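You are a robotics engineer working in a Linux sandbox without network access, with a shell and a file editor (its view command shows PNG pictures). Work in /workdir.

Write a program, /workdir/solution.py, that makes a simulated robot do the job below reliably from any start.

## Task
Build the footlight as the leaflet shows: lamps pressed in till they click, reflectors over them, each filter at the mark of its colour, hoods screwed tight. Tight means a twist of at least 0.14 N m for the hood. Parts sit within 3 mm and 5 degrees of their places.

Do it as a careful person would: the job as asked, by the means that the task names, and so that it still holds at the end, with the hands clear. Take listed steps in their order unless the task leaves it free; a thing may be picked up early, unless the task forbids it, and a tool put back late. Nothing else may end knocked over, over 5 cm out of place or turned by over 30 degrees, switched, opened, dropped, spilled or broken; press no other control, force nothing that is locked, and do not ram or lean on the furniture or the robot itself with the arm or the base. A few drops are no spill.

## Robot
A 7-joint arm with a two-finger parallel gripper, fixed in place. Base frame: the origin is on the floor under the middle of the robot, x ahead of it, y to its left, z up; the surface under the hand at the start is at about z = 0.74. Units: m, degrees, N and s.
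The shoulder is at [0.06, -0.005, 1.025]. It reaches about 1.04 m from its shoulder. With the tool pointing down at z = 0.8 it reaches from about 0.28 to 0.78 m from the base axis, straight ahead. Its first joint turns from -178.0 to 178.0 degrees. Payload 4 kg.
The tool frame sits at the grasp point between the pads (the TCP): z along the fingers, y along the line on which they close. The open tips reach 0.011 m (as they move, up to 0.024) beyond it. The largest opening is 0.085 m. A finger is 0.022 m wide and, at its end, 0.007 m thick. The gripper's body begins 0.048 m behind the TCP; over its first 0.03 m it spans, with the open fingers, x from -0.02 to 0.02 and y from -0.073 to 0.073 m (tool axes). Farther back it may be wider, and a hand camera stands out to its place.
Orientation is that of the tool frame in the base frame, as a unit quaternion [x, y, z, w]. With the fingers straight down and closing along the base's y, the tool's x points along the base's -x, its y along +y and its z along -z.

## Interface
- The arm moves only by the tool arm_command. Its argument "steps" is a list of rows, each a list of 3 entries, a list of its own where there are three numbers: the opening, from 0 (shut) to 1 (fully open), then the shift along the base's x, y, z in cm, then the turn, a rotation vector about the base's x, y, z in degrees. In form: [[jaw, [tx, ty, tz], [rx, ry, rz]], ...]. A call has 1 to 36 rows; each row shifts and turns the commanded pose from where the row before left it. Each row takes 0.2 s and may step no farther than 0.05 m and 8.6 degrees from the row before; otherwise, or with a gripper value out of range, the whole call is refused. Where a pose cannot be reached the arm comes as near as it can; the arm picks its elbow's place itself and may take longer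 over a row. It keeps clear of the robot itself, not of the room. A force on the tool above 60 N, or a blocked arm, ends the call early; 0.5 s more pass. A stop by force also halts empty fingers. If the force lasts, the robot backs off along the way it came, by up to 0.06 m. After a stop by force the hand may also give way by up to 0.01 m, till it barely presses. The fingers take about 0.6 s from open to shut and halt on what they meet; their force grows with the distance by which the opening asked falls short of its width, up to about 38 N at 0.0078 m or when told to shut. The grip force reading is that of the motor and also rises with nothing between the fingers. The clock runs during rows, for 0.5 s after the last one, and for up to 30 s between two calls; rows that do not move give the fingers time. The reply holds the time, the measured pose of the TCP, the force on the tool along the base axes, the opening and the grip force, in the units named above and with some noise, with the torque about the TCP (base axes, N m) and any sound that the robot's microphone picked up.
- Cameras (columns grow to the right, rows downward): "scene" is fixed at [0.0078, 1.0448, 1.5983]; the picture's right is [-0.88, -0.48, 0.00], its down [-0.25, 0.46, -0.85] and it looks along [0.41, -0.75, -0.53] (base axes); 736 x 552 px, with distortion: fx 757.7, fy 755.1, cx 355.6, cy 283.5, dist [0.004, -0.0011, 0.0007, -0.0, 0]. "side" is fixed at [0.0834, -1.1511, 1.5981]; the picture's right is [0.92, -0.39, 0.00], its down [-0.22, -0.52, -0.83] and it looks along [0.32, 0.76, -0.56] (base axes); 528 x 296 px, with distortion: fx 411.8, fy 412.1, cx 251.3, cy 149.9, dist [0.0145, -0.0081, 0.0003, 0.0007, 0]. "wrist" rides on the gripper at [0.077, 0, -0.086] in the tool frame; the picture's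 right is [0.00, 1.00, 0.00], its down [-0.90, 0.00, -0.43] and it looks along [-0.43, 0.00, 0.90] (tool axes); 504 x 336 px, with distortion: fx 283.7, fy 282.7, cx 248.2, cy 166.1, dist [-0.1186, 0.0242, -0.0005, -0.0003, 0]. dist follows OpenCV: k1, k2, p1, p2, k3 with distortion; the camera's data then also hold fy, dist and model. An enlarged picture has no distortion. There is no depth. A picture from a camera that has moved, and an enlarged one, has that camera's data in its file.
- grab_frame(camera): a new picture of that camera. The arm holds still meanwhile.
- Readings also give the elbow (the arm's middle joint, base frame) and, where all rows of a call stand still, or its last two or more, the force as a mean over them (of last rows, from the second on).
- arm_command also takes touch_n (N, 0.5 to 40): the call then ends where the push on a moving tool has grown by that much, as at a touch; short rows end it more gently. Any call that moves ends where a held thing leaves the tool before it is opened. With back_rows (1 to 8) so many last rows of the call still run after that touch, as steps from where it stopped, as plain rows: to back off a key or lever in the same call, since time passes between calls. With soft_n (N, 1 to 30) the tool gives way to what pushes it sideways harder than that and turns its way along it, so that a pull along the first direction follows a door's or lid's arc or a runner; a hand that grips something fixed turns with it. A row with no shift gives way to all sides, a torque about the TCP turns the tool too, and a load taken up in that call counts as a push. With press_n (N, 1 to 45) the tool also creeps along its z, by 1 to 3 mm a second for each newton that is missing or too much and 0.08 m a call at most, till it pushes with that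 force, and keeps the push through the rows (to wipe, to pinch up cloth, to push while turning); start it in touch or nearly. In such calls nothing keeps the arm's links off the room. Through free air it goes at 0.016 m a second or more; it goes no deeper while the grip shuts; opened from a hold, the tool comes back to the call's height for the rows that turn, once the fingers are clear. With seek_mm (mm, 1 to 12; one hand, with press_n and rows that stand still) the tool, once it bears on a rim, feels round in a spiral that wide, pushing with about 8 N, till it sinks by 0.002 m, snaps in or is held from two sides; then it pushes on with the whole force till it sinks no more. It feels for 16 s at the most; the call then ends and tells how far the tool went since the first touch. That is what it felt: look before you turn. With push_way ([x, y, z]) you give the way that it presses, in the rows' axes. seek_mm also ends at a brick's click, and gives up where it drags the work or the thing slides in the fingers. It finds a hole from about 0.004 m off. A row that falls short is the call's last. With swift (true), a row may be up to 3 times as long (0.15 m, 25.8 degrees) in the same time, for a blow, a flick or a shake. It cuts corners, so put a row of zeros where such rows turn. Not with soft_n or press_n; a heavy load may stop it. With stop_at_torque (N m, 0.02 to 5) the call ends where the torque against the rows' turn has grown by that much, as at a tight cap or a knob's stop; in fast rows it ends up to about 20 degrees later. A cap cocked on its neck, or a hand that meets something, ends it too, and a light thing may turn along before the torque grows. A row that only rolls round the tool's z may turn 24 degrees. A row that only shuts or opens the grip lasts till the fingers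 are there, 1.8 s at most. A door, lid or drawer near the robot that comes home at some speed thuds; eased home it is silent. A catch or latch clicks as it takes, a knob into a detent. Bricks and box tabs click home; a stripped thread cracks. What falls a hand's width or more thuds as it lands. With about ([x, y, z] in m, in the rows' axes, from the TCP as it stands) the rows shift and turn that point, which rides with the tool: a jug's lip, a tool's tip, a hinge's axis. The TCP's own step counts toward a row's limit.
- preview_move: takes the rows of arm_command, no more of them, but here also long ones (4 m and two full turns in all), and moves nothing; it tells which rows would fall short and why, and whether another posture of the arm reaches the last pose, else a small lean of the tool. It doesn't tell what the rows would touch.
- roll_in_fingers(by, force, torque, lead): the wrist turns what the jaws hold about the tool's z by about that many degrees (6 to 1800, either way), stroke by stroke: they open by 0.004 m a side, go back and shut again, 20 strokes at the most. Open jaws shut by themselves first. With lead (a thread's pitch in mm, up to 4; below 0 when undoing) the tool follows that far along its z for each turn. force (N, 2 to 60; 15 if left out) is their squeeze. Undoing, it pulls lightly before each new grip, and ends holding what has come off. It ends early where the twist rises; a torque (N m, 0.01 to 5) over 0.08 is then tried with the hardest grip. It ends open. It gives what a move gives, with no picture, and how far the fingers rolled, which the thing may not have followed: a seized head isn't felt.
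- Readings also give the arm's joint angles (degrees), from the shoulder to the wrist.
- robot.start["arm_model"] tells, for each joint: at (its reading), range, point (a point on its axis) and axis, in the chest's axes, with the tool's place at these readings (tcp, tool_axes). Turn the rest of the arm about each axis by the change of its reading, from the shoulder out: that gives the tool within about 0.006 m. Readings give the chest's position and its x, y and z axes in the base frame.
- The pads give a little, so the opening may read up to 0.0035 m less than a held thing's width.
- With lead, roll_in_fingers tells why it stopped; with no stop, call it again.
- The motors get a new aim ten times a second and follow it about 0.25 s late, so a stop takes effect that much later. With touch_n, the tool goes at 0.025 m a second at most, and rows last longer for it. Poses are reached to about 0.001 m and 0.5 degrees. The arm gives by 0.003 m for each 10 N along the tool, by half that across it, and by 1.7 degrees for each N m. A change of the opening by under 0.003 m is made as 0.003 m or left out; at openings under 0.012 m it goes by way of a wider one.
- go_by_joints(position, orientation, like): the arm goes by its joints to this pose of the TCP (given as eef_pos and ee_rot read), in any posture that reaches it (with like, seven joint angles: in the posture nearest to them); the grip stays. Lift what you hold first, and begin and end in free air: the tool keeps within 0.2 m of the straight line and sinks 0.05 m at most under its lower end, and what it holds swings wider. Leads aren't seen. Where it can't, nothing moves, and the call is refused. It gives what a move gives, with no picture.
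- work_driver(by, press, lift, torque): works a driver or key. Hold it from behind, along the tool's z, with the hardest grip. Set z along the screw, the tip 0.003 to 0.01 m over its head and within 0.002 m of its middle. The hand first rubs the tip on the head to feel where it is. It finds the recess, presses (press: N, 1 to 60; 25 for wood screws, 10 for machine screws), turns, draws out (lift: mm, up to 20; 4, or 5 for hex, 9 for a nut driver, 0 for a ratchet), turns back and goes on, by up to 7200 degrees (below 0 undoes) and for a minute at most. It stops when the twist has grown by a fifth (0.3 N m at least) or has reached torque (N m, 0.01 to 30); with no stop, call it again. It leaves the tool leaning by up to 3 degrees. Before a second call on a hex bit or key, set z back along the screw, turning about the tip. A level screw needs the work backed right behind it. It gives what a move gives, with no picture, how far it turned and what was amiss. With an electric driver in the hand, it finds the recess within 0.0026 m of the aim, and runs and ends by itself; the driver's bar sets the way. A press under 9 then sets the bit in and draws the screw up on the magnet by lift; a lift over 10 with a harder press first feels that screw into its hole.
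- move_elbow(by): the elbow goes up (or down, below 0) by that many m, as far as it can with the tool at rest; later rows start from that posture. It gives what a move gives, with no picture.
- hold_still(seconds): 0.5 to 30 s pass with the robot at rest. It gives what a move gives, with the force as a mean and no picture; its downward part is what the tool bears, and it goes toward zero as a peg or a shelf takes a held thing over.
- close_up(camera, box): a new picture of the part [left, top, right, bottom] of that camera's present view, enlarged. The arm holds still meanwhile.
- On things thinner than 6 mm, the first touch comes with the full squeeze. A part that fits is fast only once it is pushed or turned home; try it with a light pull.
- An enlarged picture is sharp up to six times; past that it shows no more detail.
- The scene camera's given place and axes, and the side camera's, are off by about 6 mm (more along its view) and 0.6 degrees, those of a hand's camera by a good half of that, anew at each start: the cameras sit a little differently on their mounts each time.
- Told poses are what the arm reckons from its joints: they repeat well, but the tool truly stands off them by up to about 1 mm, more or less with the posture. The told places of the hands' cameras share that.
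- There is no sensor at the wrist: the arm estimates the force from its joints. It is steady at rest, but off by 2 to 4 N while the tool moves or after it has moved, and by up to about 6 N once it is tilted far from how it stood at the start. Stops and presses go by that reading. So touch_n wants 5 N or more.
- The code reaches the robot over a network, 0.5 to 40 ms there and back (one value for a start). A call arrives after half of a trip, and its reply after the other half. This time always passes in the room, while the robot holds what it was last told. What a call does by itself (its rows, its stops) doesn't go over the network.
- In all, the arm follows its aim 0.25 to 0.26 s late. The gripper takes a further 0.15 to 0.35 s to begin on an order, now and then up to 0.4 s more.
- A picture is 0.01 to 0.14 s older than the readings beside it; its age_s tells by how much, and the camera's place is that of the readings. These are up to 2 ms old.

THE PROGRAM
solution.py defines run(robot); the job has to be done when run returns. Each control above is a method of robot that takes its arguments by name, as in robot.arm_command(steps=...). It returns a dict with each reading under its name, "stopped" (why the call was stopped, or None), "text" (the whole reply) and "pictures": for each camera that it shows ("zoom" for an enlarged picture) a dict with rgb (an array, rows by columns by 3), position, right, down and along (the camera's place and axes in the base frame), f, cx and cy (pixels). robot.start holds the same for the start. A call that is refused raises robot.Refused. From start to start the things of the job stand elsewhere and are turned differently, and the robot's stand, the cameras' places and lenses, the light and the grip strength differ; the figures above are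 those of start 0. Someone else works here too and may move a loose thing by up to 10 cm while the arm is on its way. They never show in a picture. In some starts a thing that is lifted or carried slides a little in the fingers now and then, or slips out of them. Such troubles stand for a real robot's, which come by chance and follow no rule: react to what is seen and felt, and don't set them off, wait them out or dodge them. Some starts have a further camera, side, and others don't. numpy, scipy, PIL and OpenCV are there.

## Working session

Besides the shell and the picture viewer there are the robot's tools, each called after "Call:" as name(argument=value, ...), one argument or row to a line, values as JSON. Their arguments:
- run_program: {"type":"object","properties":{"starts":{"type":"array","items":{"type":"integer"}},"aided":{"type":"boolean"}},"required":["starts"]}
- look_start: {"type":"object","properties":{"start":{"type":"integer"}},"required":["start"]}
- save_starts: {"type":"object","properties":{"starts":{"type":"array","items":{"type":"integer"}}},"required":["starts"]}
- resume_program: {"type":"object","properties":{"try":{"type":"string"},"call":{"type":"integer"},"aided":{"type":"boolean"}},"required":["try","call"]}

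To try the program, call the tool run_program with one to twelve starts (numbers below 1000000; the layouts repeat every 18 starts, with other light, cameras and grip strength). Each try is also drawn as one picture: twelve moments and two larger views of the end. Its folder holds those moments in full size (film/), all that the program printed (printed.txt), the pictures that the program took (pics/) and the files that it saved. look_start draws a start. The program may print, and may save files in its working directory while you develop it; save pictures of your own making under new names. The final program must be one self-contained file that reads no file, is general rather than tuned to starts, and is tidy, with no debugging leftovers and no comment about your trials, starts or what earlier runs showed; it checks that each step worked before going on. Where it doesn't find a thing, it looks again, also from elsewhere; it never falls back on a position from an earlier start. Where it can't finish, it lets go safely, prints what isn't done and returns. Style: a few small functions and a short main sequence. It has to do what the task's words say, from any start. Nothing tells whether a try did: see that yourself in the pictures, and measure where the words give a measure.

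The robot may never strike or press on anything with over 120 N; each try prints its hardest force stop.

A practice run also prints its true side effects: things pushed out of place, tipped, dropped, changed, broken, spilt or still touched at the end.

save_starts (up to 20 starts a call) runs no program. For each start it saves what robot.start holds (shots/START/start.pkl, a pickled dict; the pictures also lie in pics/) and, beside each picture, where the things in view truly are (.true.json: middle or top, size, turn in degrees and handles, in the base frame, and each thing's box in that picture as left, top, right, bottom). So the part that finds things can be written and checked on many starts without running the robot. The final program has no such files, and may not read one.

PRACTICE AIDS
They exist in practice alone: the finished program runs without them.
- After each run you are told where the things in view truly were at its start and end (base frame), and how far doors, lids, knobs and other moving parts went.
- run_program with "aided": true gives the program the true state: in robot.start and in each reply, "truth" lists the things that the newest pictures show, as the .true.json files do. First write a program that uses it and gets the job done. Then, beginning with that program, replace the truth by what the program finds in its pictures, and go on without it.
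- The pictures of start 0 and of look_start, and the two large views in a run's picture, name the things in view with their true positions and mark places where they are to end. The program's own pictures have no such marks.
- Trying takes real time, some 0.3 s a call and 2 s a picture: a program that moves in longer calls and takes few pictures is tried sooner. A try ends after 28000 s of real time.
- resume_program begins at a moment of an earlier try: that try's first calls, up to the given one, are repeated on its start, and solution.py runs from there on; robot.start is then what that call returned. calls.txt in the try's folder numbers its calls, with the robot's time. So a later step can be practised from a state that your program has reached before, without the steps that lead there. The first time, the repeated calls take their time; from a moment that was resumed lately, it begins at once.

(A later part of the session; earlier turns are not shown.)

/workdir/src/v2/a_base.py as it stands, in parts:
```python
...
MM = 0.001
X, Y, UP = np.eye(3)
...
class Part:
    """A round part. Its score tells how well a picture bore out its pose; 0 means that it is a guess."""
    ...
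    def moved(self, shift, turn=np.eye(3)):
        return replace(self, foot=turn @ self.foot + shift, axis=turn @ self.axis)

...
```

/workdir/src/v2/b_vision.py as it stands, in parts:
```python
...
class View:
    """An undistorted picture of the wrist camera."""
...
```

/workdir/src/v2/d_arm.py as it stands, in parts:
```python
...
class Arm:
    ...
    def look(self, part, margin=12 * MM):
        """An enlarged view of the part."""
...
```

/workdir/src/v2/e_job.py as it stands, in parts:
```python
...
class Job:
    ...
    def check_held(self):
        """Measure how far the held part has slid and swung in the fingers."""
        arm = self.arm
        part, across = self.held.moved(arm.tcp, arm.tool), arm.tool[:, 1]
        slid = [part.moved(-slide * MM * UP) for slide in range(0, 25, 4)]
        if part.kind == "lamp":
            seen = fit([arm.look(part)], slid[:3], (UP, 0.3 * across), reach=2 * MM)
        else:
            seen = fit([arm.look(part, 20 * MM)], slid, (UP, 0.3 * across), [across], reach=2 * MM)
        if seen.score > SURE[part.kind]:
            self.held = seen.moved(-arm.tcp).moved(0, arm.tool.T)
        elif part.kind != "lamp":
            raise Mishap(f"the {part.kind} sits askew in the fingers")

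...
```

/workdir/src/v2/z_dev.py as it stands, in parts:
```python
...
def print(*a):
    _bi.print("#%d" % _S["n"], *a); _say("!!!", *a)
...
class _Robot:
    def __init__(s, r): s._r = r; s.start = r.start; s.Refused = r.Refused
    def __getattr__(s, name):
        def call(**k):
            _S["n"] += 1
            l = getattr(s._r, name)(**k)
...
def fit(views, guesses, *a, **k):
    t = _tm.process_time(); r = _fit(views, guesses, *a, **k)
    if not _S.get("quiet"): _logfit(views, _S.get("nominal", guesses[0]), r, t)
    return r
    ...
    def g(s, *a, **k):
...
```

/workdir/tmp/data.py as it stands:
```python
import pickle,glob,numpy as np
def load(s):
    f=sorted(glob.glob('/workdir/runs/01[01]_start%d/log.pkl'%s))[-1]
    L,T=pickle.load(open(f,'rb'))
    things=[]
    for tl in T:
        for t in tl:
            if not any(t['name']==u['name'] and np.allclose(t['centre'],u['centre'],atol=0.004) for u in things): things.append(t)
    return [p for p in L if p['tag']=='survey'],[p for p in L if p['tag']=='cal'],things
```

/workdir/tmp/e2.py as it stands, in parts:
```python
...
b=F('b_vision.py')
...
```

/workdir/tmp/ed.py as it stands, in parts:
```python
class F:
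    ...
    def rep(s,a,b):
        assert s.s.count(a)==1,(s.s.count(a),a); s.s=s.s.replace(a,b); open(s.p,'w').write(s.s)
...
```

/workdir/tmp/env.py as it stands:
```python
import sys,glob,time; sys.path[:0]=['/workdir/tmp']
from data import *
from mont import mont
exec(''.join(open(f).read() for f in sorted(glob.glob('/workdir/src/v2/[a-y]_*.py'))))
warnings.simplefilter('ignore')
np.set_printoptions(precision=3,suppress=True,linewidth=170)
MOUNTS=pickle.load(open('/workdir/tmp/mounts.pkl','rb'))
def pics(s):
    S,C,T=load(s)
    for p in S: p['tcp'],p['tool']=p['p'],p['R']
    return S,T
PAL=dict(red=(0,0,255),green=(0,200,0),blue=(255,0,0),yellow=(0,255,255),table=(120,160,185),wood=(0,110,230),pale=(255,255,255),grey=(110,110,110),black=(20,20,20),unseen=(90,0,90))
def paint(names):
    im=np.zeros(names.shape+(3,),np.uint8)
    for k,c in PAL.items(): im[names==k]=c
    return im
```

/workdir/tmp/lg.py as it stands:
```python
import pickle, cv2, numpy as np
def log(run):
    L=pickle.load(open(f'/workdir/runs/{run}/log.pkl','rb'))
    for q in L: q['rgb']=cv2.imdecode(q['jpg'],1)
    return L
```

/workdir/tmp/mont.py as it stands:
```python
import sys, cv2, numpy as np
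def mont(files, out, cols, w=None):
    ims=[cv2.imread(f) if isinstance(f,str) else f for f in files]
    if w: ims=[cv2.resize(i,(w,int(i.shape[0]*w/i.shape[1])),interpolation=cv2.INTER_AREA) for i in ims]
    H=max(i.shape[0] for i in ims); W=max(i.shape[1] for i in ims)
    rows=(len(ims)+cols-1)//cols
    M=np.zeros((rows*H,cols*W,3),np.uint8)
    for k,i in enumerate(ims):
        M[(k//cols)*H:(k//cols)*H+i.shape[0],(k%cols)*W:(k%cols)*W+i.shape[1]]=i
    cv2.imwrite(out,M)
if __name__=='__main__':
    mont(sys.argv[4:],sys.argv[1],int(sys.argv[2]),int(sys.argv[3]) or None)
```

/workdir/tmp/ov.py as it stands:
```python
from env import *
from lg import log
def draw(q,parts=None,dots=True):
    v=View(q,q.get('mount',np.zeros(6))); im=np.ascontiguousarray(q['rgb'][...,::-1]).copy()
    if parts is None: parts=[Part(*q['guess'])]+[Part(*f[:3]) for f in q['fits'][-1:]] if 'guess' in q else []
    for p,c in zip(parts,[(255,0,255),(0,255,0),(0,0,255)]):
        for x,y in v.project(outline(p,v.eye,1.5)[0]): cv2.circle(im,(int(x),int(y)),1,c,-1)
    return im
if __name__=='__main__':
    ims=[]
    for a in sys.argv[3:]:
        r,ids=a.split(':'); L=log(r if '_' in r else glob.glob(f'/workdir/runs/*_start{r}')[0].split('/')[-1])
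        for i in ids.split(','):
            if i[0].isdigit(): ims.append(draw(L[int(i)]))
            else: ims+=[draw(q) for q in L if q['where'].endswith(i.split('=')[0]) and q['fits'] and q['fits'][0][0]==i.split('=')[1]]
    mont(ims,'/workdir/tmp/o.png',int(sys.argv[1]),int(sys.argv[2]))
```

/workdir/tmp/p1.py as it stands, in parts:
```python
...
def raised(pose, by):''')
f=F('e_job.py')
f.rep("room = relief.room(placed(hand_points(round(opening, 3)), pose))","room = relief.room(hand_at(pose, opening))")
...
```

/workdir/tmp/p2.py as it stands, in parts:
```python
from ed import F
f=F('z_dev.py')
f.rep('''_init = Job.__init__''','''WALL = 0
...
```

Call:
run_program(
  starts=[68,55,61,58],
)

```text
start 68: the program ran to its end; ended at 1284 s after 724 calls; force stops 0; side effects: none; picture: runs/034_start68/film.png
truly, at the start (base frame, m): footlight housing middle [0.468, -0.221, 0.768], turned -160.0 degrees; reflector middle [0.659, 0.188, 0.76], turned 154.0 degrees; red filter middle [0.735, -0.208, 0.75], turned -10.0 degrees; reflector middle [0.639, -0.036, 0.76], turned 165.0 degrees; green filter middle [0.749, -0.355, 0.75], turned 109.0 degrees; reflector middle [0.862, 0.131, 0.76], turned -13.0 degrees; blue filter middle [0.765, -0.132, 0.75], turned 158.0 degrees; reflector middle [0.726, -0.014, 0.76], turned -16.0 degrees; yellow filter middle [0.711, -0.287, 0.75], turned -97.0 degrees; lamp middle [0.477, 0.195, 0.748], turned 13.0 degrees; hood middle [0.37, -0.436, 0.77], turned -80.0 degrees; lamp middle [0.671, 0.116, 0.748], turned -136.0 degrees; hood middle [0.4, -0.628, 0.77], turned -93.0 degrees; lamp middle [0.467, -0.029, 0.748], turned -21.0 degrees; hood middle [0.657, -0.391, 0.77], turned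 -107.0 degrees; lamp middle [0.548, -0.071, 0.748], turned 144.0 degrees
truly, at the end (base frame, m): footlight housing middle [0.468, -0.221, 0.768], turned -160.0 degrees; reflector middle [0.427, -0.235, 0.807], turned 108.0 degrees; red filter middle [0.588, -0.177, 0.831], turned 165.0 degrees; reflector middle [0.346, -0.264, 0.807], turned 133.0 degrees; green filter middle [0.507, -0.207, 0.831], turned -173.0 degrees; reflector middle [0.589, -0.178, 0.807], turned -38.0 degrees; blue filter middle [0.426, -0.235, 0.831], turned 154.0 degrees; reflector middle [0.507, -0.206, 0.807], turned -37.0 degrees; yellow filter middle [0.346, -0.264, 0.831], turned -97.0 degrees; lamp middle [0.346, -0.264, 0.804], turned -125.0 degrees; hood middle [0.346, -0.264, 0.81], turned 108.0 degrees; lamp middle [0.589, -0.178, 0.804], turned -91.0 degrees; hood middle [0.427, -0.235, 0.81], turned -48.0 degrees; lamp middle [0.508, -0.206, 0.804], turned -72.0 degrees; hood middle [0.508, -0.206, 0.81], turned -98.0 degrees; lamp middle [0.427, -0.235, 0.804], turned -4.0 degrees
#62 setup failed: there is no room for the hand
#93 WALLED lamp  [567.4 -92.9 748.1]
#122 WALLED lamp  [ 560.6 -277.3  747.7]
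#137 WALLED reflector  [ 337.6 -181.1  759.4]
#152 WALLED filter yellow [ 386.  -337.7  749.3]
#167 WALLED filter red [ 648.8 -243.   749.5]
#181 WALLED hood  [ 409.1 -147.9  770.2]
#181 Mishap: SETUP DONE
real 1510 s, cpu 90 s

start 55: the program ran to its end; ended at 1368 s after 735 calls; force stops 0; side effects: none; picture: runs/034_start55/film.png
truly, at the start (base frame, m): footlight housing middle [0.603, -0.238, 0.768], turned -90.0 degrees; reflector middle [0.663, 0.107, 0.76], turned -90.0 degrees; red filter middle [0.705, -0.2, 0.75], turned -12.0 degrees; reflector middle [0.64, 0.009, 0.76], turned -66.0 degrees; green filter middle [0.735, -0.381, 0.75], turned 133.0 degrees; reflector middle [0.829, 0.051, 0.76], turned -40.0 degrees; blue filter middle [0.752, -0.104, 0.75], turned -103.0 degrees; reflector middle [0.722, 0.001, 0.76], turned -93.0 degrees; yellow filter middle [0.73, -0.274, 0.75], turned -10.0 degrees; lamp middle [0.642, 0.164, 0.748], turned 132.0 degrees; hood middle [0.416, -0.394, 0.77], turned 49.0 degrees; lamp middle [0.468, 0.132, 0.748], turned 167.0 degrees; hood middle [0.402, -0.53, 0.77], turned 145.0 degrees; lamp middle [0.4, -0.074, 0.748], turned -132.0 degrees; hood middle [0.686, -0.465, 0.77], turned -84.0 degrees; lamp middle [0.462, -0.075, 0.748], turned -29.0 degrees
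truly, at the end (base frame, m): footlight housing middle [0.603, -0.238, 0.768], turned -90.0 degrees; reflector middle [0.602, -0.282, 0.807], turned -124.0 degrees; red filter middle [0.602, -0.109, 0.831], turned 0.0 degrees; reflector middle [0.602, -0.368, 0.807], turned -107.0 degrees; green filter middle [0.603, -0.195, 0.831], turned 157.0 degrees; reflector middle [0.602, -0.109, 0.807], turned -38.0 degrees; blue filter middle [0.602, -0.282, 0.831], turned -120.0 degrees; reflector middle [0.603, -0.195, 0.807], turned -111.0 degrees; yellow filter middle [0.602, -0.368, 0.831], turned -13.0 degrees; hood middle [0.603, -0.281, 0.81], turned 52.0 degrees; hood middle [0.603, -0.195, 0.81], turned 150.0 degrees; hood middle [0.603, -0.367, 0.81], turned -74.0 degrees; hood middle [0.603, -0.109, 0.81], turned -146.0 degrees; lamp rack middle [0.573, 0.077, 0.748], turned -90.0 degrees; footlight leaflet middle [0.907, -0.218, 0.873], turned -90.0 degrees
#63 setup failed: there is no room for the hand
#95 WALLED lamp  [515.4 -99.8 747.4]
#120 WALLED lamp  [ 519.9 -281.6  747.9]
#136 WALLED reflector  [ 521.7 -397.2  759.3]
#152 WALLED filter red [ 683.7 -210.7  749.4]
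#168 WALLED filter yellow [683.9 -98.7 749.6]
#183 WALLED hood  [ 514.8 -199.5  770.4]
#183 Mishap: SETUP DONE
real 1529 s, cpu 88 s

start 61: the program ran to its end; ended at 1370 s after 785 calls; force stops 0; side effects: none; picture: runs/034_start61/film.png
truly, at the start (base frame, m): footlight housing middle [0.518, -0.078, 0.768], turned -97.0 degrees; reflector middle [0.647, 0.306, 0.76], turned 28.0 degrees; red filter middle [0.643, -0.056, 0.75], turned -113.0 degrees; reflector middle [0.645, 0.143, 0.76], turned 173.0 degrees; green filter middle [0.65, -0.209, 0.75], turned 3.0 degrees; reflector middle [0.731, 0.3, 0.76], turned -115.0 degrees; blue filter middle [0.718, -0.011, 0.75], turned 138.0 degrees; reflector middle [0.741, 0.208, 0.76], turned 117.0 degrees; yellow filter middle [0.718, -0.086, 0.75], turned 162.0 degrees; lamp middle [0.545, 0.259, 0.748], turned -93.0 degrees; hood middle [0.501, -0.351, 0.77], turned 116.0 degrees; lamp middle [0.607, 0.22, 0.748], turned -142.0 degrees; hood middle [0.344, -0.361, 0.77], turned 110.0 degrees; lamp middle [0.398, 0.147, 0.763], turned -85.0 degrees; hood middle [0.677, -0.329, 0.77], turned -59.0 degrees; lamp middle [0.506, 0.19, 0.748], turned 135.0 degrees
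truly, at the end (base frame, m): footlight housing middle [0.518, -0.078, 0.768], turned -97.0 degrees; reflector middle [0.513, -0.121, 0.807], turned -11.0 degrees; red filter middle [0.533, 0.05, 0.831], turned -84.0 degrees; reflector middle [0.503, -0.206, 0.807], turned 139.0 degrees; green filter middle [0.524, -0.035, 0.831], turned 23.0 degrees; reflector middle [0.533, 0.05, 0.807], turned -132.0 degrees; blue filter middle [0.513, -0.121, 0.831], turned 126.0 degrees; reflector middle [0.523, -0.035, 0.807], turned 87.0 degrees; yellow filter middle [0.502, -0.206, 0.831], turned 146.0 degrees; hood middle [0.513, -0.121, 0.81], turned 115.0 degrees; hood middle [0.503, -0.206, 0.81], turned 119.0 degrees; hood middle [0.523, -0.036, 0.81], turned -81.0 degrees; hood middle [0.533, 0.05, 0.81], turned 74.0 degrees; lamp rack middle [0.396, 0.171, 0.748], turned -85.0 degrees; footlight leaflet middle [0.872, -0.088, 0.873], turned -90.0 degrees
#60 setup failed: there is no room for the hand
#92 WALLED lamp  [439.3   5.  747.9]
#111 WALLED lamp  [436.  -82.1 747.8]
#127 WALLED reflector  [ 581.7 -242.8  759.5]
#142 WALLED filter red [ 428.  -142.7  749. ]
#157 WALLED filter green [ 593.  -131.3  749.1]
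#172 WALLED hood  [453.   92.7 785.1]
#172 Mishap: SETUP DONE
#486 Mishap: the reflector sits askew in the fingers
real 1574 s, cpu 125 s

start 58: the program ran to its end; ended at 1229 s after 690 calls; force stops 0; side effects: none; picture: runs/034_start58/film.png
truly, at the start (base frame, m): footlight housing middle [0.439, -0.279, 0.768], turned -2.0 degrees; reflector middle [0.6, 0.084, 0.76], turned 41.0 degrees; red filter middle [0.69, -0.26, 0.75], turned 134.0 degrees; reflector middle [0.589, -0.023, 0.76], turned -109.0 degrees; green filter middle [0.706, -0.501, 0.75], turned 173.0 degrees; reflector middle [0.735, 0.103, 0.76], turned -104.0 degrees; blue filter middle [0.699, -0.144, 0.75], turned -122.0 degrees; reflector middle [0.744, 0.002, 0.76], turned 14.0 degrees; yellow filter middle [0.669, -0.343, 0.75], turned -119.0 degrees; lamp middle [0.333, 0.026, 0.748], turned 33.0 degrees; hood middle [0.434, -0.399, 0.77], turned -173.0 degrees; lamp middle [0.438, -0.01, 0.748], turned -169.0 degrees; hood middle [0.478, -0.626, 0.77], turned 117.0 degrees; lamp middle [0.511, -0.004, 0.763], turned -91.0 degrees; hood middle [0.552, -0.517, 0.77], turned 64.0 degrees; lamp middle [0.437, -0.088, 0.748], turned 155.0 degrees
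truly, at the end (base frame, m): footlight housing middle [0.439, -0.28, 0.768], turned -2.0 degrees; reflector middle [0.481, -0.281, 0.807], turned 2.0 degrees; red filter middle [0.31, -0.276, 0.831], turned -65.0 degrees; reflector middle [0.567, -0.283, 0.807], turned 47.0 degrees; green filter middle [0.396, -0.277, 0.831], turned 113.0 degrees; reflector middle [0.396, -0.278, 0.807], turned -118.0 degrees; blue filter middle [0.481, -0.281, 0.831], turned -140.0 degrees; reflector middle [0.31, -0.276, 0.807], turned 48.0 degrees; yellow filter middle [0.567, -0.283, 0.831], turned -121.0 degrees; lamp middle [0.568, -0.283, 0.804], turned -126.0 degrees; hood middle [0.568, -0.283, 0.81], turned -162.0 degrees; lamp middle [0.482, -0.281, 0.804], turned -86.0 degrees; hood middle [0.396, -0.278, 0.81], turned 165.0 degrees; lamp middle [0.396, -0.278, 0.804], turned -125.0 degrees; hood middle [0.482, -0.281, 0.81], turned 78.0 degrees; lamp middle [0.31, -0.276, 0.804], turned -86.0 degrees
#63 setup failed: there is no room for the hand
#94 WALLED lamp  [ 534.2 -199.   748.1]
#112 WALLED lamp  [ 421.1 -195.   748.3]
#128 WALLED reflector  [ 337.8 -355.8  759. ]
#145 WALLED filter yellow [ 353.1 -197.   749.2]
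#161 WALLED filter red [ 540.3 -363.5  749.3]
#176 WALLED hood  [ 426.9 -368.4  770.4]
#176 Mishap: SETUP DONE
real 1441 s, cpu 79 s
```

```bash
cd /workdir && for r in 68 55 61 58; do echo == $r; awk '/SETUP DONE/{f=1} f' runs/034_start$r/trace.txt | grep -E "^==|chose|fit|parts" | awk '/fetch reflector/{exit} {print}' | grep -E "parts|inspect lamp [0-9]\.|confirm|put_aside" | cut -c1-150 | head -24; done; grep -n -B22 "sits askew" runs/034_start61/trace.txt | cut -c1-170
```

```text
== 68
    fit[60] inspect lamp 0.53 [ 559.  -276.4  748. ] d [-1.   3.6  0. ] ax [ 29 -95   0] 2s
    fit[61] inspect lamp 0.56 [671.  116.5 748. ] d [1.  0.5 0. ] ax [-72 -69   0] 2s
    fit[62] inspect lamp 0.50 [ 572.  -108.4  748. ] d [ 0.  -2.4  0. ] ax [11 99  0] 2s
    fit[63] inspect lamp 0.57 [476.8 194.7 748. ] d [ 0.8 -1.3  0. ] ax [97 22  0] 2s
    parts h[ 602 -671] h[ 400 -627] h[ 656 -389] h[ 409 -148] bf[ 764 -131] gf[ 748 -353] rf[ 649 -242] yf[ 385 -336] r[726 -13] r[658 188] r[862 130]
    fit[64] confirm lamp 0.59 [477.4 195.3 748. ] d [0.6 0.5 0. ] ax [97 23  0] 0s
    fit[65] confirm lamp 0.55 [477.7 195.4 748. ] d [0.3 0.2 0. ] ax [96 24  0] 0s
== put_aside
    fit[66] inspect lamp 0.53 [410.4 203.6 748. ] d [0.8 3.7 0. ] ax [ 94 -32   0] 2s
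    fit[67] confirm lamp 0.55 [409.9 204.  748. ] d [-0.5  0.4  0. ] ax [ 94 -32   0] 0s
    fit[68] confirm lamp 0.45 [409.8 204.1 748. ] d [-0.1  0.2  0. ] ax [ 94 -32   0] 0s
    fit[71] confirm lamp 0.64 [ 571.2 -107.5  748. ] d [-0.8  0.9  0. ] ax [13 99  0] 0s
    fit[72] confirm lamp 0.59 [ 571.  -107.3  748. ] d [-0.2  0.2  0. ] ax [13 99  0] 0s
== put_aside
    fit[73] inspect lamp 0.52 [530.7 -58.7 748. ] d [0.8 1.7 0. ] ax [38 92  0] 2s
    fit[74] confirm lamp 0.54 [530.1 -59.4 748. ] d [-0.6 -0.7  0. ] ax [38 92  0] 0s
    fit[75] confirm lamp 0.49 [530.3 -59.6 748. ] d [ 0.2 -0.1  0. ] ax [38 92  0] 0s
    fit[78] confirm lamp 0.60 [ 559.3 -276.9  748. ] d [ 0.3 -0.5  0. ] ax [ 29 -95   0] 0s
    fit[79] confirm lamp 0.54 [ 559.4 -277.4  748. ] d [ 0.1 -0.4  0. ] ax [ 29 -95   0] 0s
== put_aside
    fit[80] inspect lamp 0.57 [ 531.  -339.8  748. ] d [1.3 0.2 0. ] ax [-88 -45   0] 2s
    fit[81] confirm lamp 0.58 [ 532.  -339.3  748. ] d [0.9 0.4 0. ] ax [-88 -45   0] 0s
    fit[82] confirm lamp 0.33 [ 531.1 -337.6  748. ] d [-0.9  1.7  0. ] ax [-83 -54   0] 0s
    fit[85] confirm lamp 0.54 [671.4 117.4 748. ] d [0.5 0.9 0. ] ax [-71 -69   0] 0s
== 55
    fit[58] inspect lamp 0.58 [641.6 163.5 748. ] d [ 1.6 -0.5  0. ] ax [-67  74   0] 2s
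    fit[59] inspect lamp 0.56 [ 519.5 -283.2  748. ] d [3.5 0.8 0. ] ax [-99  -9   0] 2s
    fit[60] inspect lamp 0.57 [468.2 131.1 748. ] d [0.2 1.1 0. ] ax [-97  23   0] 2s
    fit[61] inspect lamp 0.59 [527.9 -84.9 755. ] d [-2.1  5.1  7. ] ax [  0   0 100] 2s
    fit[63] inspect lamp 0.50 [532.8 -89.3 748. ] d [2.8 0.7 0. ] ax [-76  64   0] 4s
    parts h[ 628 -639] h[ 414 -393] h[ 400 -529] h[ 514 -199] bf[ 752 -105] gf[ 734 -381] yf[683 -99] rf[ 683 -211] r[724   0] r[830  50] r[664 104] r
    fit[64] confirm lamp 0.73 [469.3 131.6 748. ] d [1.1 0.5 0. ] ax [-97  23   0] 0s
    fit[65] confirm lamp 0.79 [469.1 131.4 748. ] d [-0.2 -0.2  0. ] ax [-97  23   0] 0s
== put_aside
    fit[66] inspect lamp 0.62 [423.2 178.  748. ] d [-6.3 -1.8  0. ] ax [ 13 -99   0] 2s
    fit[67] confirm lamp 0.55 [422.5 178.7 748. ] d [-0.6  0.7  0. ] ax [ 12 -99   0] 0s
    fit[68] confirm lamp 0.46 [422.6 179.1 748. ] d [0.1 0.4 0. ] ax [ 12 -99   0] 0s
    fit[71] confirm lamp 0.30 [533.8 -88.6 748. ] d [1.  0.7 0. ] ax [-77  63   0] 0s
    fit[72] confirm lamp 0.11 [530.2 -85.3 748. ] d [-2.6  4.   0. ] ax [-83  55   0] 0s
== put_aside
    fit[73] inspect lamp 0.63 [468.4 -98.8 748. ] d [-2.   1.1  0. ] ax [-73  67   0] 2s
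    fit[74] confirm lamp 0.81 [469.1 -98.9 748. ] d [ 0.8 -0.1  0. ] ax [-72  68   0] 0s
    fit[75] confirm lamp 0.65 [469.7 -98.8 748. ] d [0.5 0.  0. ] ax [-72  68   0] 0s
== put_aside
    fit[76] inspect lamp 0.65 [469.7 -99.4 748. ] d [-0.3  1.5  0. ] ax [-5 99  0] 2s
    fit[77] confirm lamp 0.41 [470.2 -99.9 748. ] d [ 0.5 -0.4  0. ] ax [-5 99  0] 0s
    fit[78] confirm lamp 0.49 [470.2 -99.8 748. ] d [0.1 0.  0. ] ax [-5 99  0] 0s
    fit[81] confirm lamp 0.53 [ 520.2 -282.4  748. ] d [0.7 0.8 0. ] ax [-99  -9   0] 0s
    fit[82] confirm lamp 0.31 [ 520.3 -280.9  748. ] d [0.1 1.4 0. ] ax [-98 -17   0] 0s
== 61
    fit[57] inspect lamp 0.58 [434.6 -81.5 748. ] d [2.6 0.5 0. ] ax [-79 -60   0] 2s
    fit[58] inspect lamp 0.59 [544.5 258.5 748. ] d [2.5 0.5 0. ] ax [ -4 -99   0] 2s
    fit[60] inspect lamp 0.58 [462.1  14.2 748. ] d [  2.1  -3.8 -29.6] ax [-39  91   0] 9s
    fit[61] inspect lamp 0.74 [468.9 260.  755. ] d [0.9 0.  7. ] ax [ 0  0 99] 2s
    fit[63] inspect lamp 0.61 [468.9 260.  755. ] d [ 0.9 -0.   7. ] ax [ 0  0 99] 4s
    parts h[ 688 -475] h[ 676 -329] h[ 346 -359] h[453  93] bf[718  -9] yf[718 -85] rf[ 428 -142] gf[ 592 -130] r[646 306] r[730 300] r[742 208] r[ 58
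    fit[64] confirm lamp 0.54 [435.9 -81.6 748. ] d [ 1.2 -0.1  0. ] ax [-79 -60   0] 0s
    fit[65] confirm lamp 0.42 [435.7 -81.4 748. ] d [-0.1  0.1  0. ] ax [-80 -59   0] 0s
    fit[68] confirm hood 0.81 [453.7  93.8 777.8] d [ 0.5 -0.2  0. ] ax [33 -1 94] 0s
    fit[69] confirm hood 0.78 [453.6  94.2 777.8] d [-0.   0.4  0. ] ax [33 -1 94] 0s
== put_aside
    fit[70] confirm lamp 0.18 [463.3  14.  748. ] d [ 1.3 -0.1  0. ] ax [-40  91   0] 0s
    fit[71] confirm lamp 0.11 [461.5  17.3 748. ] d [-0.5  3.2  0. ] ax [-31  94   0] 0s
== put_aside
    fit[72] inspect lamp 0.61 [411.  320.6 748. ] d [0.3 0.6 0. ] ax [-93  36   0] 2s
    fit[73] confirm lamp 0.55 [411.6 318.9 748. ] d [ 0.5 -1.7  0. ] ax [-92  37   0] 0s
    fit[74] confirm lamp 0.28 [412.3 320.7 748. ] d [0.7 1.8 0. ] ax [-96  25   0] 0s
    fit[77] confirm lamp 0.58 [469.8 260.4 755. ] d [0.9 0.4 0. ] ax [ 0  0 99] 0s
    fit[78] confirm lamp 0.54 [469.8 260.1 755. ] d [-0.1 -0.3  0. ] ax [ 0  0 99] 0s
    fit[81] confirm lamp 0.68 [544.5 258.6 748. ] d [0.  0.1 0. ] ax [ -4 -99   0] 0s
    fit[82] confirm lamp 0.77 [544.7 258.8 748. ] d [0.2 0.2 0. ] ax [ -4 -99   0] 0s
== put_aside
    fit[83] inspect lamp 0.62 [508.9 319.7 748. ] d [-0.4 -0.8  0. ] ax [-99  -4   0] 2s
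    fit[84] confirm lamp 0.53 [509.2 318.6 748. ] d [ 0.2 -1.1  0. ] ax [-99  -3   0] 0s
== 58
    fit[58] inspect lamp 0.62 [ 421.7 -192.7  748. ] d [ 1.7 -0.7  0. ] ax [22 97  0] 2s
    fit[59] inspect lamp 0.59 [ 532.7 -211.6  748. ] d [ 0.7 -3.6  0. ] ax [-36  93   0] 2s
    fit[60] inspect lamp 0.55 [332.8  26.9 748. ] d [ 0.8 -1.1  0. ] ax [83 54  0] 2s
    parts h[ 480 -625] h[ 756 -669] h[ 554 -513] h[ 427 -367] bf[ 698 -143] gf[ 708 -497] yf[ 352 -198] rf[ 541 -365] r[744   4] r[600  84] r[734 104]
    fit[61] confirm lamp 0.55 [333.5  26.9 748. ] d [0.7 0.  0. ] ax [84 54  0] 0s
    fit[62] confirm lamp 0.51 [334.4  27.4 748. ] d [0.9 0.4 0. ] ax [83 54  0] 0s
== put_aside
    fit[63] inspect lamp 0.49 [430.9 139.1 748. ] d [ 1.  -1.4  0. ] ax [-4 99  0] 2s
    fit[64] confirm lamp 0.54 [431.1 138.7 748. ] d [ 0.2 -0.3  0. ] ax [-5 99  0] 0s
    fit[65] confirm lamp 0.54 [431.1 138.3 748. ] d [-0.  -0.4  0. ] ax [-5 99  0] 0s
    fit[68] confirm lamp 0.55 [ 422. -194.  748.] d [ 0.4 -1.2  0. ] ax [21 97  0] 0s
    fit[69] confirm lamp 0.49 [ 421.6 -194.4  748. ] d [-0.4 -0.5  0. ] ax [21 97  0] 0s
    fit[72] confirm lamp 0.62 [512.   -2.5 763. ] d [ 2.  -0.5  0. ] ax [  0   0 100] 0s
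    fit[73] confirm lamp 0.51 [512.   -2.4 763. ] d [0.  0.1 0. ] ax [  0   0 100] 0s
    fit[76] confirm lamp 0.58 [ 532.7 -210.1  748. ] d [0.  1.5 0. ] ax [-35  93   0] 0s
    fit[77] confirm lamp 0.57 [ 533.  -209.8  748. ] d [0.3 0.3 0. ] ax [-35  93   0] 0s
== put_aside
    fit[78] inspect lamp 0.56 [ 571.2 -161.5  748. ] d [ 1.3 -1.4  0. ] ax [-53  84   0] 2s
    fit[79] confirm lamp 0.55 [ 571.8 -162.6  748. ] d [ 0.6 -1.1  0. ] ax [-52  85   0] 0s
    fit[80] confirm lamp 0.55 [ 571.9 -162.6  748. ] d [0.1 0.  0. ] ax [-52  85   0] 0s
522-  #469 arm_ 9 {'touch_n': 6} t636 [ 513.2 -121.3  818.2] F [-0.8  0.3 -0.2] gap 44.0 q [-23, 39, -13, 97, 11, 46, -7] stopped in row 9: the force on the tool changed 
523-  #470 arm_ 1  t637 [ 512.8 -120.8  818.2] F [-0.8 -0.2 -0.9] gap 53.6 q [-23, 39, -12, 97, 11, 46, -8]  {'mean force': [-0.79, -0.19, -0.77]}
524-  #471 arm_ 2  t638 [ 512.6 -121.2  863.4] F [-0.3  1.  -2.5] gap 53.6 q [-24, 35, -13, 95, 9, 52, -6]  
525-    fit[95] misfit reflector 0.90 [ 513.5 -121.3  807.3] d [1.  0.3 0.9] ax [ 0  0 99] 0s
526-== fetch reflector  [522.9 -35.9 806.4]
527-== pick reflector  [742.  208.  759.6]
528-    chose psi 0 tilt 15 stretch 0.63 0s
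529-  #474 arm_ 2  t639 [ 512.3 -120.6  920.2] F [-1.   0.4 -0.1] gap 53.6 q [-24, 30, -14, 90, 8, 61, -5]  
530-  #475 arm_ 1  t640 [ 512.3 -120.5  919.7] F [-1.   0.3  0. ] gap 53.6 q [-24, 30, -14, 90, 8, 61, -5]  {'mean force': [-0.89, 0.27, -0.04]}
531-  #476 arm_ 15  t644 [739.  207.8 918.9] F [-0.5 -1.4 -1.9] gap 53.6 q [10, 52, -18, 51, 17, 63, -10]  
532-  #477 arm_ 3  t645 [738.9 206.7 814.5] F [-0.8 -0.1 -1. ] gap 53.6 q [10, 57, -16, 60, 19, 49, -12]  
533-    fit[96] confirm reflector 0.91 [741.8 207.2 759.6] d [-0.2 -0.8  0. ] ax [  0   0 100] 0s
534-  #479 arm_ 9 {'touch_n': 6} t647 [739.1 205.7 773.2] F [-1.1 -0.2 -1.4] gap 53.6 q [9, 61, -16, 61, 21, 44, -14]  
535-    fit[97] confirm reflector 0.89 [741.8 207.2 759.6] d [-0.  0.  0.] ax [  0   0 100] 0s
536-  #481 arm_ 1  t648 [739.5 205.9 773.9] F [-1.1 -0.2 -1.4] gap 53.6 q [9, 60, -16, 61, 21, 44, -14]  
537-  #482 arm_ 1  t650 [739.9 206.1 774. ] F [-0.6 -0.2  1. ] gap 42.8 q [9, 60, -16, 61, 21, 44, -14]  {'mean force': [-1.04, -0.17, -0.28]}
538-== put_on reflector  [522.9 -35.9 806.4] socket green [522.9 -35.9 791.5]
539-    chose psi 0 tilt 15 stretch 0.39 0s
540-== carry
541-    ways 151 0s [ 2  2  2  2  2  2  2  2  2  2  6  6  7 10 10 10]
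542-  #485 arm_ 18  t654 [519.9 -35.9 874.4] F [-1.6  0.3 -3.7] gap 42.8 q [-17, 25, -16, 114, 16, 27, -14]  
543-    fit[98] check_held reflector 0.43 [521.9 -38.2 823.7] d [ -0.1  -2.2 -36.3] ax [ 4  0 99] 0s
544:!!! Mishap: the reflector sits askew in the fingers
```

```bash
cd /workdir/tmp && python3 ov.py 3 500 034_start61:98,68,70 034_start55:61,63,71 && sed -n 544,575p ../runs/034_start61/trace.txt | cut -c1-170
```

```text
!!! Mishap: the reflector sits askew in the fingers
== recover
  #487 arm_ 1  t655 [520.1 -35.6 874.2] F [-1.5 -0.2 -3.7] gap 42.8 q [-16, 25, -16, 114, 16, 27, -14]  {'mean force': [-1.47, -0.19, -3.75]}
== put_aside
    chose psi -15 tilt 15 stretch 0.48 0s
== carry
    ways 132 0s [10 10 10 10  6  6  6  6  6  6  6  3  2]
  #490 arm_ 14  t659 [589.3 180.5 799.7] F [ 0.9 -1.7  5.8] gap 42.4 q [17, 41, -6, 98, 22, 26, -38]  
  #491 arm_ 1  t660 [591.8 180.6 798.8] F [ 1.6 -1.8 12.5] gap 42.4 q [16, 42, -7, 98, 22, 26, -38]  
  #492 arm_ 1  t660 [588.1 181.3 796.4] F [ 3.3 -0.7 15.9] gap 42.4 q [17, 42, -6, 98, 22, 26, -38]  
  #493 arm_ 5 {'touch_n': 6} t661 [588.4 182.  796.3] F [-0.3  0.1  0.1] gap 42.4 q [17, 42, -6, 98, 22, 25, -38] stopped in row 2: the force on the tool changed by as mu
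  #494 arm_ 1  t662 [588.4 181.8 796.3] F [-0.2 -0.3 -0.5] gap 53.2 q [17, 42, -6, 98, 22, 25, -38]  {'mean force': [-0.21, -0.17, -0.38]}
== map_again
== look_round
  #495 arm_ 4  t664 [588.5 181.6 918.9] F [-1.4  0.6  0.4] gap 53.2 q [13, 31, -11, 91, 17, 43, -32]  
  #496 arm_ 7  t666 [ 401.8  123.5 1099.9] F [-0.1 -1.3 -1.3] gap 53.2 q [5, 7, -16, 88, 2, 83, -20]  
  #497 go_b 0  t668 [ 401.6  124.  1099.4] F [-0.9  0.5 -1. ] gap 53.2 q [18, 7, -1, 89, 0, 83, -2]  
  #498 arm_ 1  t669 [ 401.7  124.  1099.1] F [-1.   0.5 -1. ] gap 3.2 q [18, 7, -1, 89, 0, 83, -2]  {'mean force': [-1.0, 0.55, -1.06]}
  #499 arm_ 12  t673 [ 249.6 -312.3 1080.8] F [0.9 0.4 0.8] gap 3.2 q [-25, 8, 39, 93, -5, 80, 14]  
  #501 arm_ 4  t675 [ 329.7 -414.9 1080.8] F [-1.  -0.1 -0.8] gap 3.2 q [-27, 11, 38, 92, -14, 58, 18]  
  #503 arm_ 4  t676 [ 411.3 -516.5 1079.9] F [-1.9 -1.2 -2. ] gap 3.2 q [-34, 18, 32, 94, -34, 31, 34]  
  #505 arm_ 8  t679 [ 605.  -263.4 1080. ] F [-1.5 -1.1 -0.5] gap 3.2 q [-7, 15, 24, 98, -22, 26, 22]  
  #507 arm_ 4  t681 [ 485.6 -210.1 1080.4] F [-0.2 -1.  -1.4] gap 3.2 q [-2, 8, 29, 96, -7, 56, 10]  
  #509 arm_ 4  t683 [ 367.2 -158.3 1080.1] F [-1.   1.6 -1.8] gap 3.2 q [-1, 4, 28, 96, -2, 79, 7]  
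  #511 arm_ 5  t684 [ 398.7   32.2 1080. ] F [ 0.3  0.3 -1.1] gap 3.2 q [15, 4, 11, 96, 0, 80, 0]  
  #513 arm_ 4  t686 [ 528.2   41.9 1079.2] F [ 0.   0.2 -2.4] gap 3.2 q [14, 7, 11, 96, -2, 55, 1]  
  #515 arm_ 4  t687 [ 657.9   52.3 1080.1] F [-1.6 -1.6 -1.2] gap 3.2 q [15, 14, 13, 99, -8, 25, 7]  
  #517 arm_ 8  t689 [ 555.8  355.3 1080.5] F [-0.2 -1.3 -1.3] gap 3.2 q [41, 15, 5, 97, 2, 25, -5]  
  #519 arm_ 4  t690 [ 446.6  285.3 1080.8] F [-0.1 -0.2 -1.4] gap 3.2 q [40, 8, 3, 95, 1, 55, -4]  
  #521 arm_ 4  t692 [ 336.2  214.6 1080.7] F [-1.4  0.6  0.4] gap 3.2 q [39, 5, 2, 94, 0, 79, -4]  
== inspect hood  [508.  180.  770.1]
    chose psi -40 tilt -25 stretch 0.66 0s
```

View /workdir/tmp/o.png

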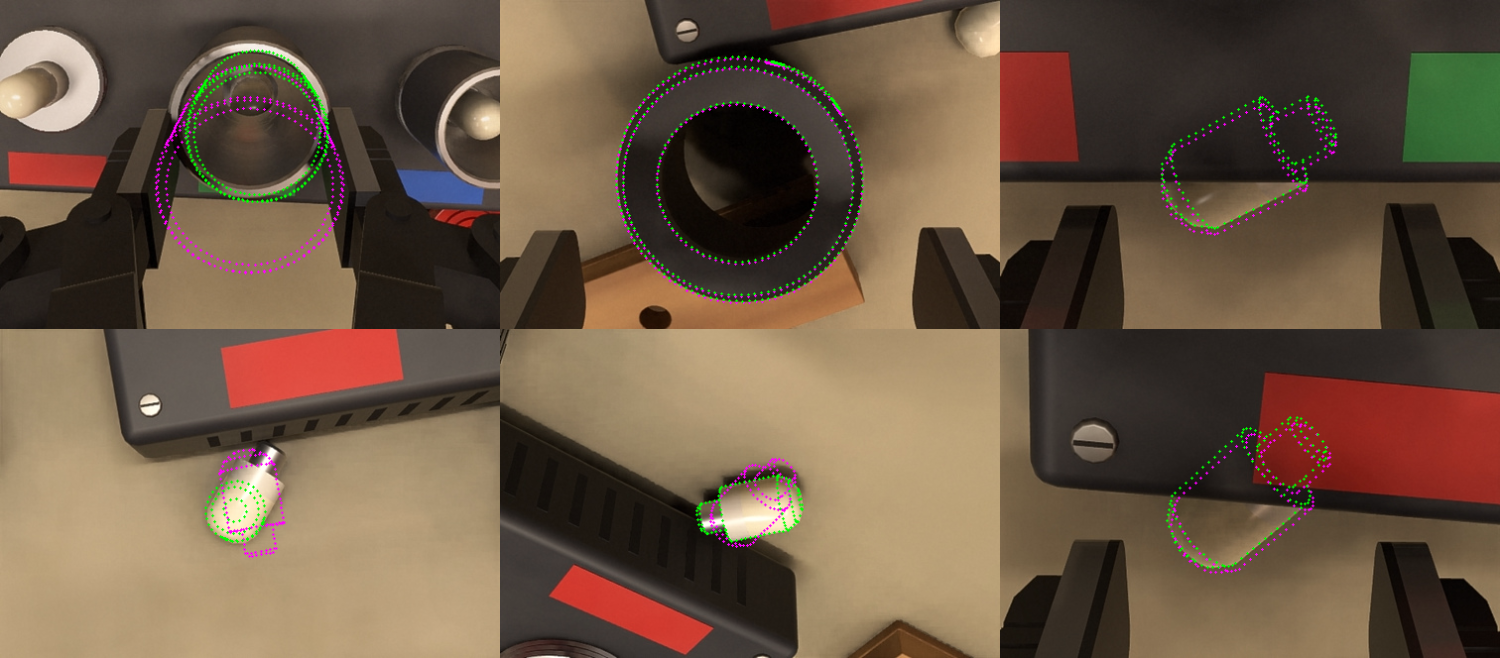

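```bash
cd /workdir/tmp && cat > s47.py <<'E'
from env import *
from lg import log
L=log('034_start61'); q=L[98]; v=View(q,q['mount']); part=Part(*q['guess']); across=q['tool'][:,1]; fwd=np.cross(across,UP)
slid=[part.moved(-s*MM*UP) for s in range(0,29,4)]
def show(n,r): print(n,'%.2f'%r.score,'down %.1f fwd %.1f'%(-(r.middle-part.middle)[2]/MM,(r.middle-part.middle)@fwd/MM),'lean %.1f'%np.degrees(np.arcsin(r.axis@fwd)))
show('now',fit([v],slid[:7],(UP,.3*across),[across],reach=2*MM))
show('28',fit([v],slid,(UP,.3*across),[across],reach=2*MM))
show('free',fit([v],slid,(UP,fwd,.3*across),[across],reach=4*MM))
sw=[replace(g,foot=g.middle-a*g.length/2,axis=a) for g in slid for a in Rotation.from_rotvec(np.outer([-.15,0,.15],across)).apply(part.axis)]
show('swing',fit([v],sw,(UP,.3*across),[across],reach=2*MM))
E
python3 s47.py
```

```text
now 0.45 down 40.8 fwd 0.0 lean -5.2
28 0.45 down 40.8 fwd 0.0 lean -5.2
free 0.83 down 20.4 fwd -9.0 lean -3.1
swing 0.69 down 25.2 fwd -0.0 lean -28.1
```

```bash
cd /workdir/tmp && cat > s48.py <<'E'
from env import *
from lg import log
import os
runs=sorted(os.path.basename(os.path.dirname(f)) for f in glob.glob('../runs/0[23][0-9]_start*/log.pkl'))
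runs=[r for r in runs if r[:3] in('023','024','026','028','029','030','032','034')][int(sys.argv[1])::2]
n=0
for run in runs:
  for q in log(run):
    if not q['where'].endswith('check_held') or q['guess'][0]=='lamp': continue
    v=View(q,q['mount']); part=Part(*q['guess']); across=q['tool'][:,1]; fwd=np.cross(across,UP); n+=1
    slid=[part.moved(-s*MM*UP) for s in range(0,25,4)]
    def show(r): return '%.2f down %.1f fwd %.1f lean %.1f'%(r.score,-(r.middle-part.middle)[2]/MM,(r.middle-part.middle)@fwd/MM,np.degrees(np.arcsin(r.axis@fwd)))
    a=fit([v],slid,(UP,.3*across),[across],reach=2*MM); b=fit([v],slid,(UP,fwd,.3*across),[across],reach=4*MM)
    if b.score>a.score+.05 or a.score<.55 or abs((a.middle-part.middle)[2])>3*MM: print(run,q['id'],part.kind,'tilt %.0f'%np.degrees(np.arcsin(q['tool'][2,0])),'|',show(a),'|',show(b),flush=True)
print(n)
E
(timeout 570 python3 s48.py 0 > o0.txt & timeout 570 python3 s48.py 1 > o1.txt; wait); cat o0.txt o1.txt
```

```text
023_start50 88 filter tilt 15 | 0.73 down 5.6 fwd 0.0 lean -0.6 | 0.73 down 5.3 fwd -0.2 lean -0.2
023_start52 62 reflector tilt 0 | 0.65 down 1.2 fwd -0.0 lean 2.4 | 0.74 down -0.4 fwd -0.0 lean 0.7
023_start52 66 reflector tilt 15 | 0.77 down 0.8 fwd 0.0 lean 1.1 | 0.85 down -0.3 fwd -0.7 lean 0.5
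024_start60 83 reflector tilt 15 | 0.73 down 0.9 fwd 0.0 lean -1.0 | 0.81 down 0.0 fwd -0.9 lean 0.3
024_start60 117 hood tilt 31 | 0.87 down 20.6 fwd 0.0 lean -2.2 | 0.88 down 20.3 fwd -1.0 lean -0.0
024_start62 59 reflector tilt 0 | 0.75 down 12.9 fwd 0.0 lean 0.3 | 0.76 down 13.0 fwd 0.1 lean 0.3
024_start64 45 reflector tilt 0 | 0.75 down -0.8 fwd 0.0 lean 1.1 | 0.80 down -0.1 fwd 0.8 lean 0.5
024_start64 61 filter tilt 15 | 0.61 down 7.9 fwd 0.0 lean 3.6 | 0.65 down 12.2 fwd 2.3 lean 0.4
024_start64 65 filter tilt 0 | 0.60 down -0.2 fwd -0.0 lean 1.6 | 0.65 down 1.8 fwd 1.3 lean -1.5
024_start64 69 filter tilt 15 | 0.51 down -0.9 fwd 0.0 lean -0.0 | 0.57 down 0.5 fwd 0.7 lean 1.8
026_start65 91 filter tilt 15 | 0.60 down -2.1 fwd 0.0 lean 2.6 | 0.66 down 0.2 fwd 1.1 lean -0.7
028_start38 103 filter tilt 15 | 0.60 down -0.4 fwd -0.0 lean 0.5 | 0.65 down -0.4 fwd -0.1 lean 0.2
029_start44 118 hood tilt -45 | 0.70 down 1.3 fwd 0.0 lean -3.4 | 0.79 down 0.3 fwd -0.4 lean -0.4
029_start44 123 hood tilt -0 | 0.83 down 20.4 fwd -0.0 lean 0.1 | 0.83 down 20.5 fwd 0.1 lean 0.0
029_start53 202 hood tilt -45 | 0.68 down 1.4 fwd -0.0 lean -2.6 | 0.80 down 0.2 fwd -0.1 lean -0.0
029_start60 81 reflector tilt 0 | 0.69 down 2.4 fwd -0.0 lean 2.2 | 0.75 down 0.3 fwd -0.7 lean 0.7
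030_start54 129 filter tilt 15 | 0.55 down -0.8 fwd -0.0 lean 1.0 | 0.56 down 0.7 fwd 0.7 lean -1.0
034_start58 133 hood tilt 60 | 0.82 down -0.0 fwd -0.0 lean 0.1 | 0.87 down -0.4 fwd 0.6 lean -0.9
034_start68 127 hood tilt -0 | 0.78 down -0.2 fwd 0.0 lean 0.2 | 0.83 down 0.2 fwd 0.6 lean -0.2
223
023_start57 77 reflector tilt -0 | 0.57 down 0.3 fwd 0.0 lean 1.8 | 0.68 down 2.8 fwd 2.0 lean 1.9
024_start59 87 filter tilt 15 | 0.55 down -0.5 fwd -0.0 lean 0.5 | 0.57 down 1.4 fwd 1.2 lean 0.1
024_start59 91 filter tilt -0 | 0.53 down -1.0 fwd 0.0 lean 0.9 | 0.61 down 1.5 fwd 1.9 lean -3.0
024_start63 59 reflector tilt 15 | 0.63 down 2.9 fwd 0.0 lean -0.3 | 0.80 down 0.1 fwd -0.1 lean 0.1
028_start44 92 reflector tilt 0 | 0.73 down 0.5 fwd 0.0 lean 0.2 | 0.79 down -0.2 fwd -0.9 lean 0.9
028_start44 181 filter tilt -48 | 0.61 down 0.3 fwd -0.0 lean -0.9 | 0.66 down 0.5 fwd 1.7 lean -1.1
029_start45 122 hood tilt 30 | 0.90 down 19.2 fwd -0.0 lean -0.3 | 0.90 down 19.2 fwd -0.2 lean 0.2
030_start57 84 reflector tilt 0 | 0.66 down 2.0 fwd 0.0 lean 2.5 | 0.72 down 3.2 fwd 1.3 lean 2.0
030_start57 85 reflector tilt -2 | 0.65 down -0.1 fwd -0.0 lean 0.4 | 0.70 down 1.6 fwd 2.0 lean -0.5
030_start57 112 reflector tilt 0 | 0.68 down 2.0 fwd -0.0 lean 2.5 | 0.78 down 3.6 fwd 1.6 lean 1.8
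030_start57 116 reflector tilt -0 | 0.62 down 1.4 fwd 0.0 lean 1.1 | 0.68 down 3.8 fwd 2.0 lean 1.7
030_start57 133 filter tilt 15 | 0.54 down 0.4 fwd 0.0 lean 2.1 | 0.57 down 1.8 fwd 0.7 lean 0.7
034_start55 119 filter tilt 0 | 0.60 down 5.1 fwd -0.0 lean -3.1 | 0.72 down -0.5 fwd -4.8 lean 1.1
034_start61 94 reflector tilt 0 | 0.69 down 1.8 fwd 0.0 lean 2.0 | 0.79 down -0.8 fwd -1.0 lean 0.7
034_start61 98 reflector tilt 15 | 0.45 down 40.8 fwd 0.0 lean -5.2 | 0.86 down 19.3 fwd -10.3 lean 0.3
182
```

```bash
cd /workdir/tmp && grep -A14 "fit\[119\]" ../runs/034_start55/trace.txt | cut -c1-200; cat > p3.py <<'E'
from ed import F
f=F('e_job.py')
f.rep('''            seen = fit([arm.look(part, 20 * MM)], slid, (UP, 0.3 * across), [across], reach=2 * MM)
''','''            views = [arm.look(part, 20 * MM)]
            seen = fit(views, slid, (UP, 0.3 * across), [across], reach=2 * MM)
            aslant = fit(views, slid, (UP, np.cross(across, UP), 0.3 * across), [across], reach=4 * MM)
            seen = aslant if aslant.score > seen.score + 0.11 else seen
''')
f=F('z_dev.py')
f.rep("def __init__(s, r): s._r = r; s.start = r.start; s.Refused = r.Refused","""def __init__(s, r):
        s._r = r; s.start = dict(r.start); s.Refused = r.Refused
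        if "wrist" not in s.start.get("pictures", {}): s.start["pictures"] = r.grab_frame(camera="wrist")["pictures"]
        s.start.setdefault("arm_model", {"point": [0, [0.06, -0.005, 0]]})""")
E
python3 p3.py; cd ..; ./build.sh dev
```

```text
    fit[119] check_held filter 0.60 [ 602.3 -110.4  850.4] d [-0.1 -0.3 -5.1] ax [ 5  0 99] 0s
  #598 arm_ 2  t821 [ 601.  -109.4  859.9] F [ 0.4 -1.4 -3. ] gap 43.1 q [-16, 40, -8, 83, 6, 52, -3]  
  #599 arm_ 3 {'touch_n': 6} t823 [ 602.3 -109.9  851.4] F [ 0.6  1.5 -2.6] gap 43.1 q [-16, 41, -7, 83, 6, 51, -3] stopped in row 3: the force on the tool changed by as much as was asked; the command
  #600 arm_ 1  t824 [ 601.3 -109.4  851.5] F [ 0.7  0.8 -2.7] gap 53.9 q [-16, 41, -7, 83, 6, 51, -3]  {'mean force': [0.79, 0.85, -2.68]}
  #601 arm_ 2  t825 [ 600.5 -109.3  895.6] F [ 1.2  1.5 -2. ] gap 53.9 q [-16, 38, -8, 81, 6, 57, -3]  
    fit[120] misfit filter 0.78 [ 605.6 -109.9  835.2] d [3.  0.  4.1] ax [-21   8  97] 0s
== settle filter red [ 602.6 -109.9  831.1] socket red [ 602.6 -109.9  791.5]
    chose psi -90 tilt 0 stretch 0.57 0s
  #604 arm_ 1  t826 [ 599.9 -109.2  920. ] F [ 0.1  1.4 -2.7] gap 53.9 q [-16, 36, -8, 79, 5, 61, -3]  
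  #605 arm_ 1  t827 [ 599.9 -109.2  920.1] F [-0.3  1.5 -2.5] gap 58.1 q [-16, 36, -8, 79, 5, 61, -3]  {'mean force': [-0.15, 1.45, -2.54]}
  #606 arm_ 15  t831 [ 602.7 -110.3  919.6] F [-0.5  2.2 -0.9] gap 58.1 q [-3, 39, 15, 74, -10, 67, -81]  
  #607 arm_ 1  t832 [ 602.7 -109.7  889.9] F [-0.8  2.  -1. ] gap 58.1 q [-3, 40, 14, 77, -10, 63, -81]  
    fit[121] misfit filter 0.87 [ 605.  -111.2  834.9] d [ 2.3 -1.3  3.8] ax [-19   8  97] 0s
  #609 arm_ 1  t833 [ 602.5 -109.8  890.3] F [-0.7  2.1 -1.4] gap 58.1 q [-3, 40, 14, 77, -10, 63, -81]  
  #610 arm_ 11 {'touch_n': 6} t835 [ 602.  -110.6  840.6] F [-0.3  0.8 -1.7] gap 58.1 q [-3, 44, 14, 80, -11, 56, -79]  
```

Call:
resume_program(
  try="031_start68",
  call=149,
)

```text
start 68: the program ran to its end; ended at 1192 s after 496 calls; force stops 0; side effects: none; picture: runs/035_start68/film.png
truly, at the start (base frame, m): footlight housing middle [0.468, -0.221, 0.768], turned -160.0 degrees; reflector middle [0.659, 0.188, 0.76], turned 154.0 degrees; red filter middle [0.735, -0.208, 0.75], turned -10.0 degrees; reflector middle [0.639, -0.036, 0.76], turned 165.0 degrees; green filter middle [0.749, -0.355, 0.75], turned 109.0 degrees; reflector middle [0.862, 0.131, 0.76], turned -13.0 degrees; blue filter middle [0.765, -0.132, 0.75], turned 158.0 degrees; reflector middle [0.726, -0.014, 0.76], turned -16.0 degrees; yellow filter middle [0.711, -0.287, 0.75], turned -97.0 degrees; lamp middle [0.477, 0.195, 0.748], turned 13.0 degrees; hood middle [0.37, -0.436, 0.77], turned -80.0 degrees; lamp middle [0.671, 0.116, 0.748], turned -136.0 degrees; hood middle [0.4, -0.628, 0.77], turned -93.0 degrees; lamp middle [0.467, -0.029, 0.748], turned -21.0 degrees; hood middle [0.657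, -0.391, 0.77], turned -107.0 degrees; lamp middle [0.548, -0.071, 0.748], turned 144.0 degrees
truly, at the end (base frame, m): footlight housing middle [0.468, -0.221, 0.768], turned -160.0 degrees; reflector middle [0.427, -0.236, 0.807], turned 109.0 degrees; red filter middle [0.589, -0.178, 0.831], turned -11.0 degrees; reflector middle [0.346, -0.264, 0.807], turned 131.0 degrees; green filter middle [0.508, -0.207, 0.831], turned -173.0 degrees; reflector middle [0.589, -0.178, 0.807], turned -38.0 degrees; blue filter middle [0.426, -0.236, 0.831], turned 154.0 degrees; reflector middle [0.508, -0.207, 0.807], turned -37.0 degrees; yellow filter middle [0.346, -0.264, 0.831], turned -37.0 degrees; lamp middle [0.427, -0.235, 0.804], turned -5.0 degrees; hood middle [0.346, -0.264, 0.81], turned -67.0 degrees; lamp middle [0.589, -0.178, 0.804], turned -91.0 degrees; hood middle [0.427, -0.235, 0.81], turned -33.0 degrees; lamp middle [0.346, -0.264, 0.804], turned 171.0 degrees; hood middle [0.508, -0.207, 0.81], turned -98.0 degrees; lamp middle [0.508, -0.207, 0.804], turned -82.0 degrees
real 1242 s, cpu 58 s
```

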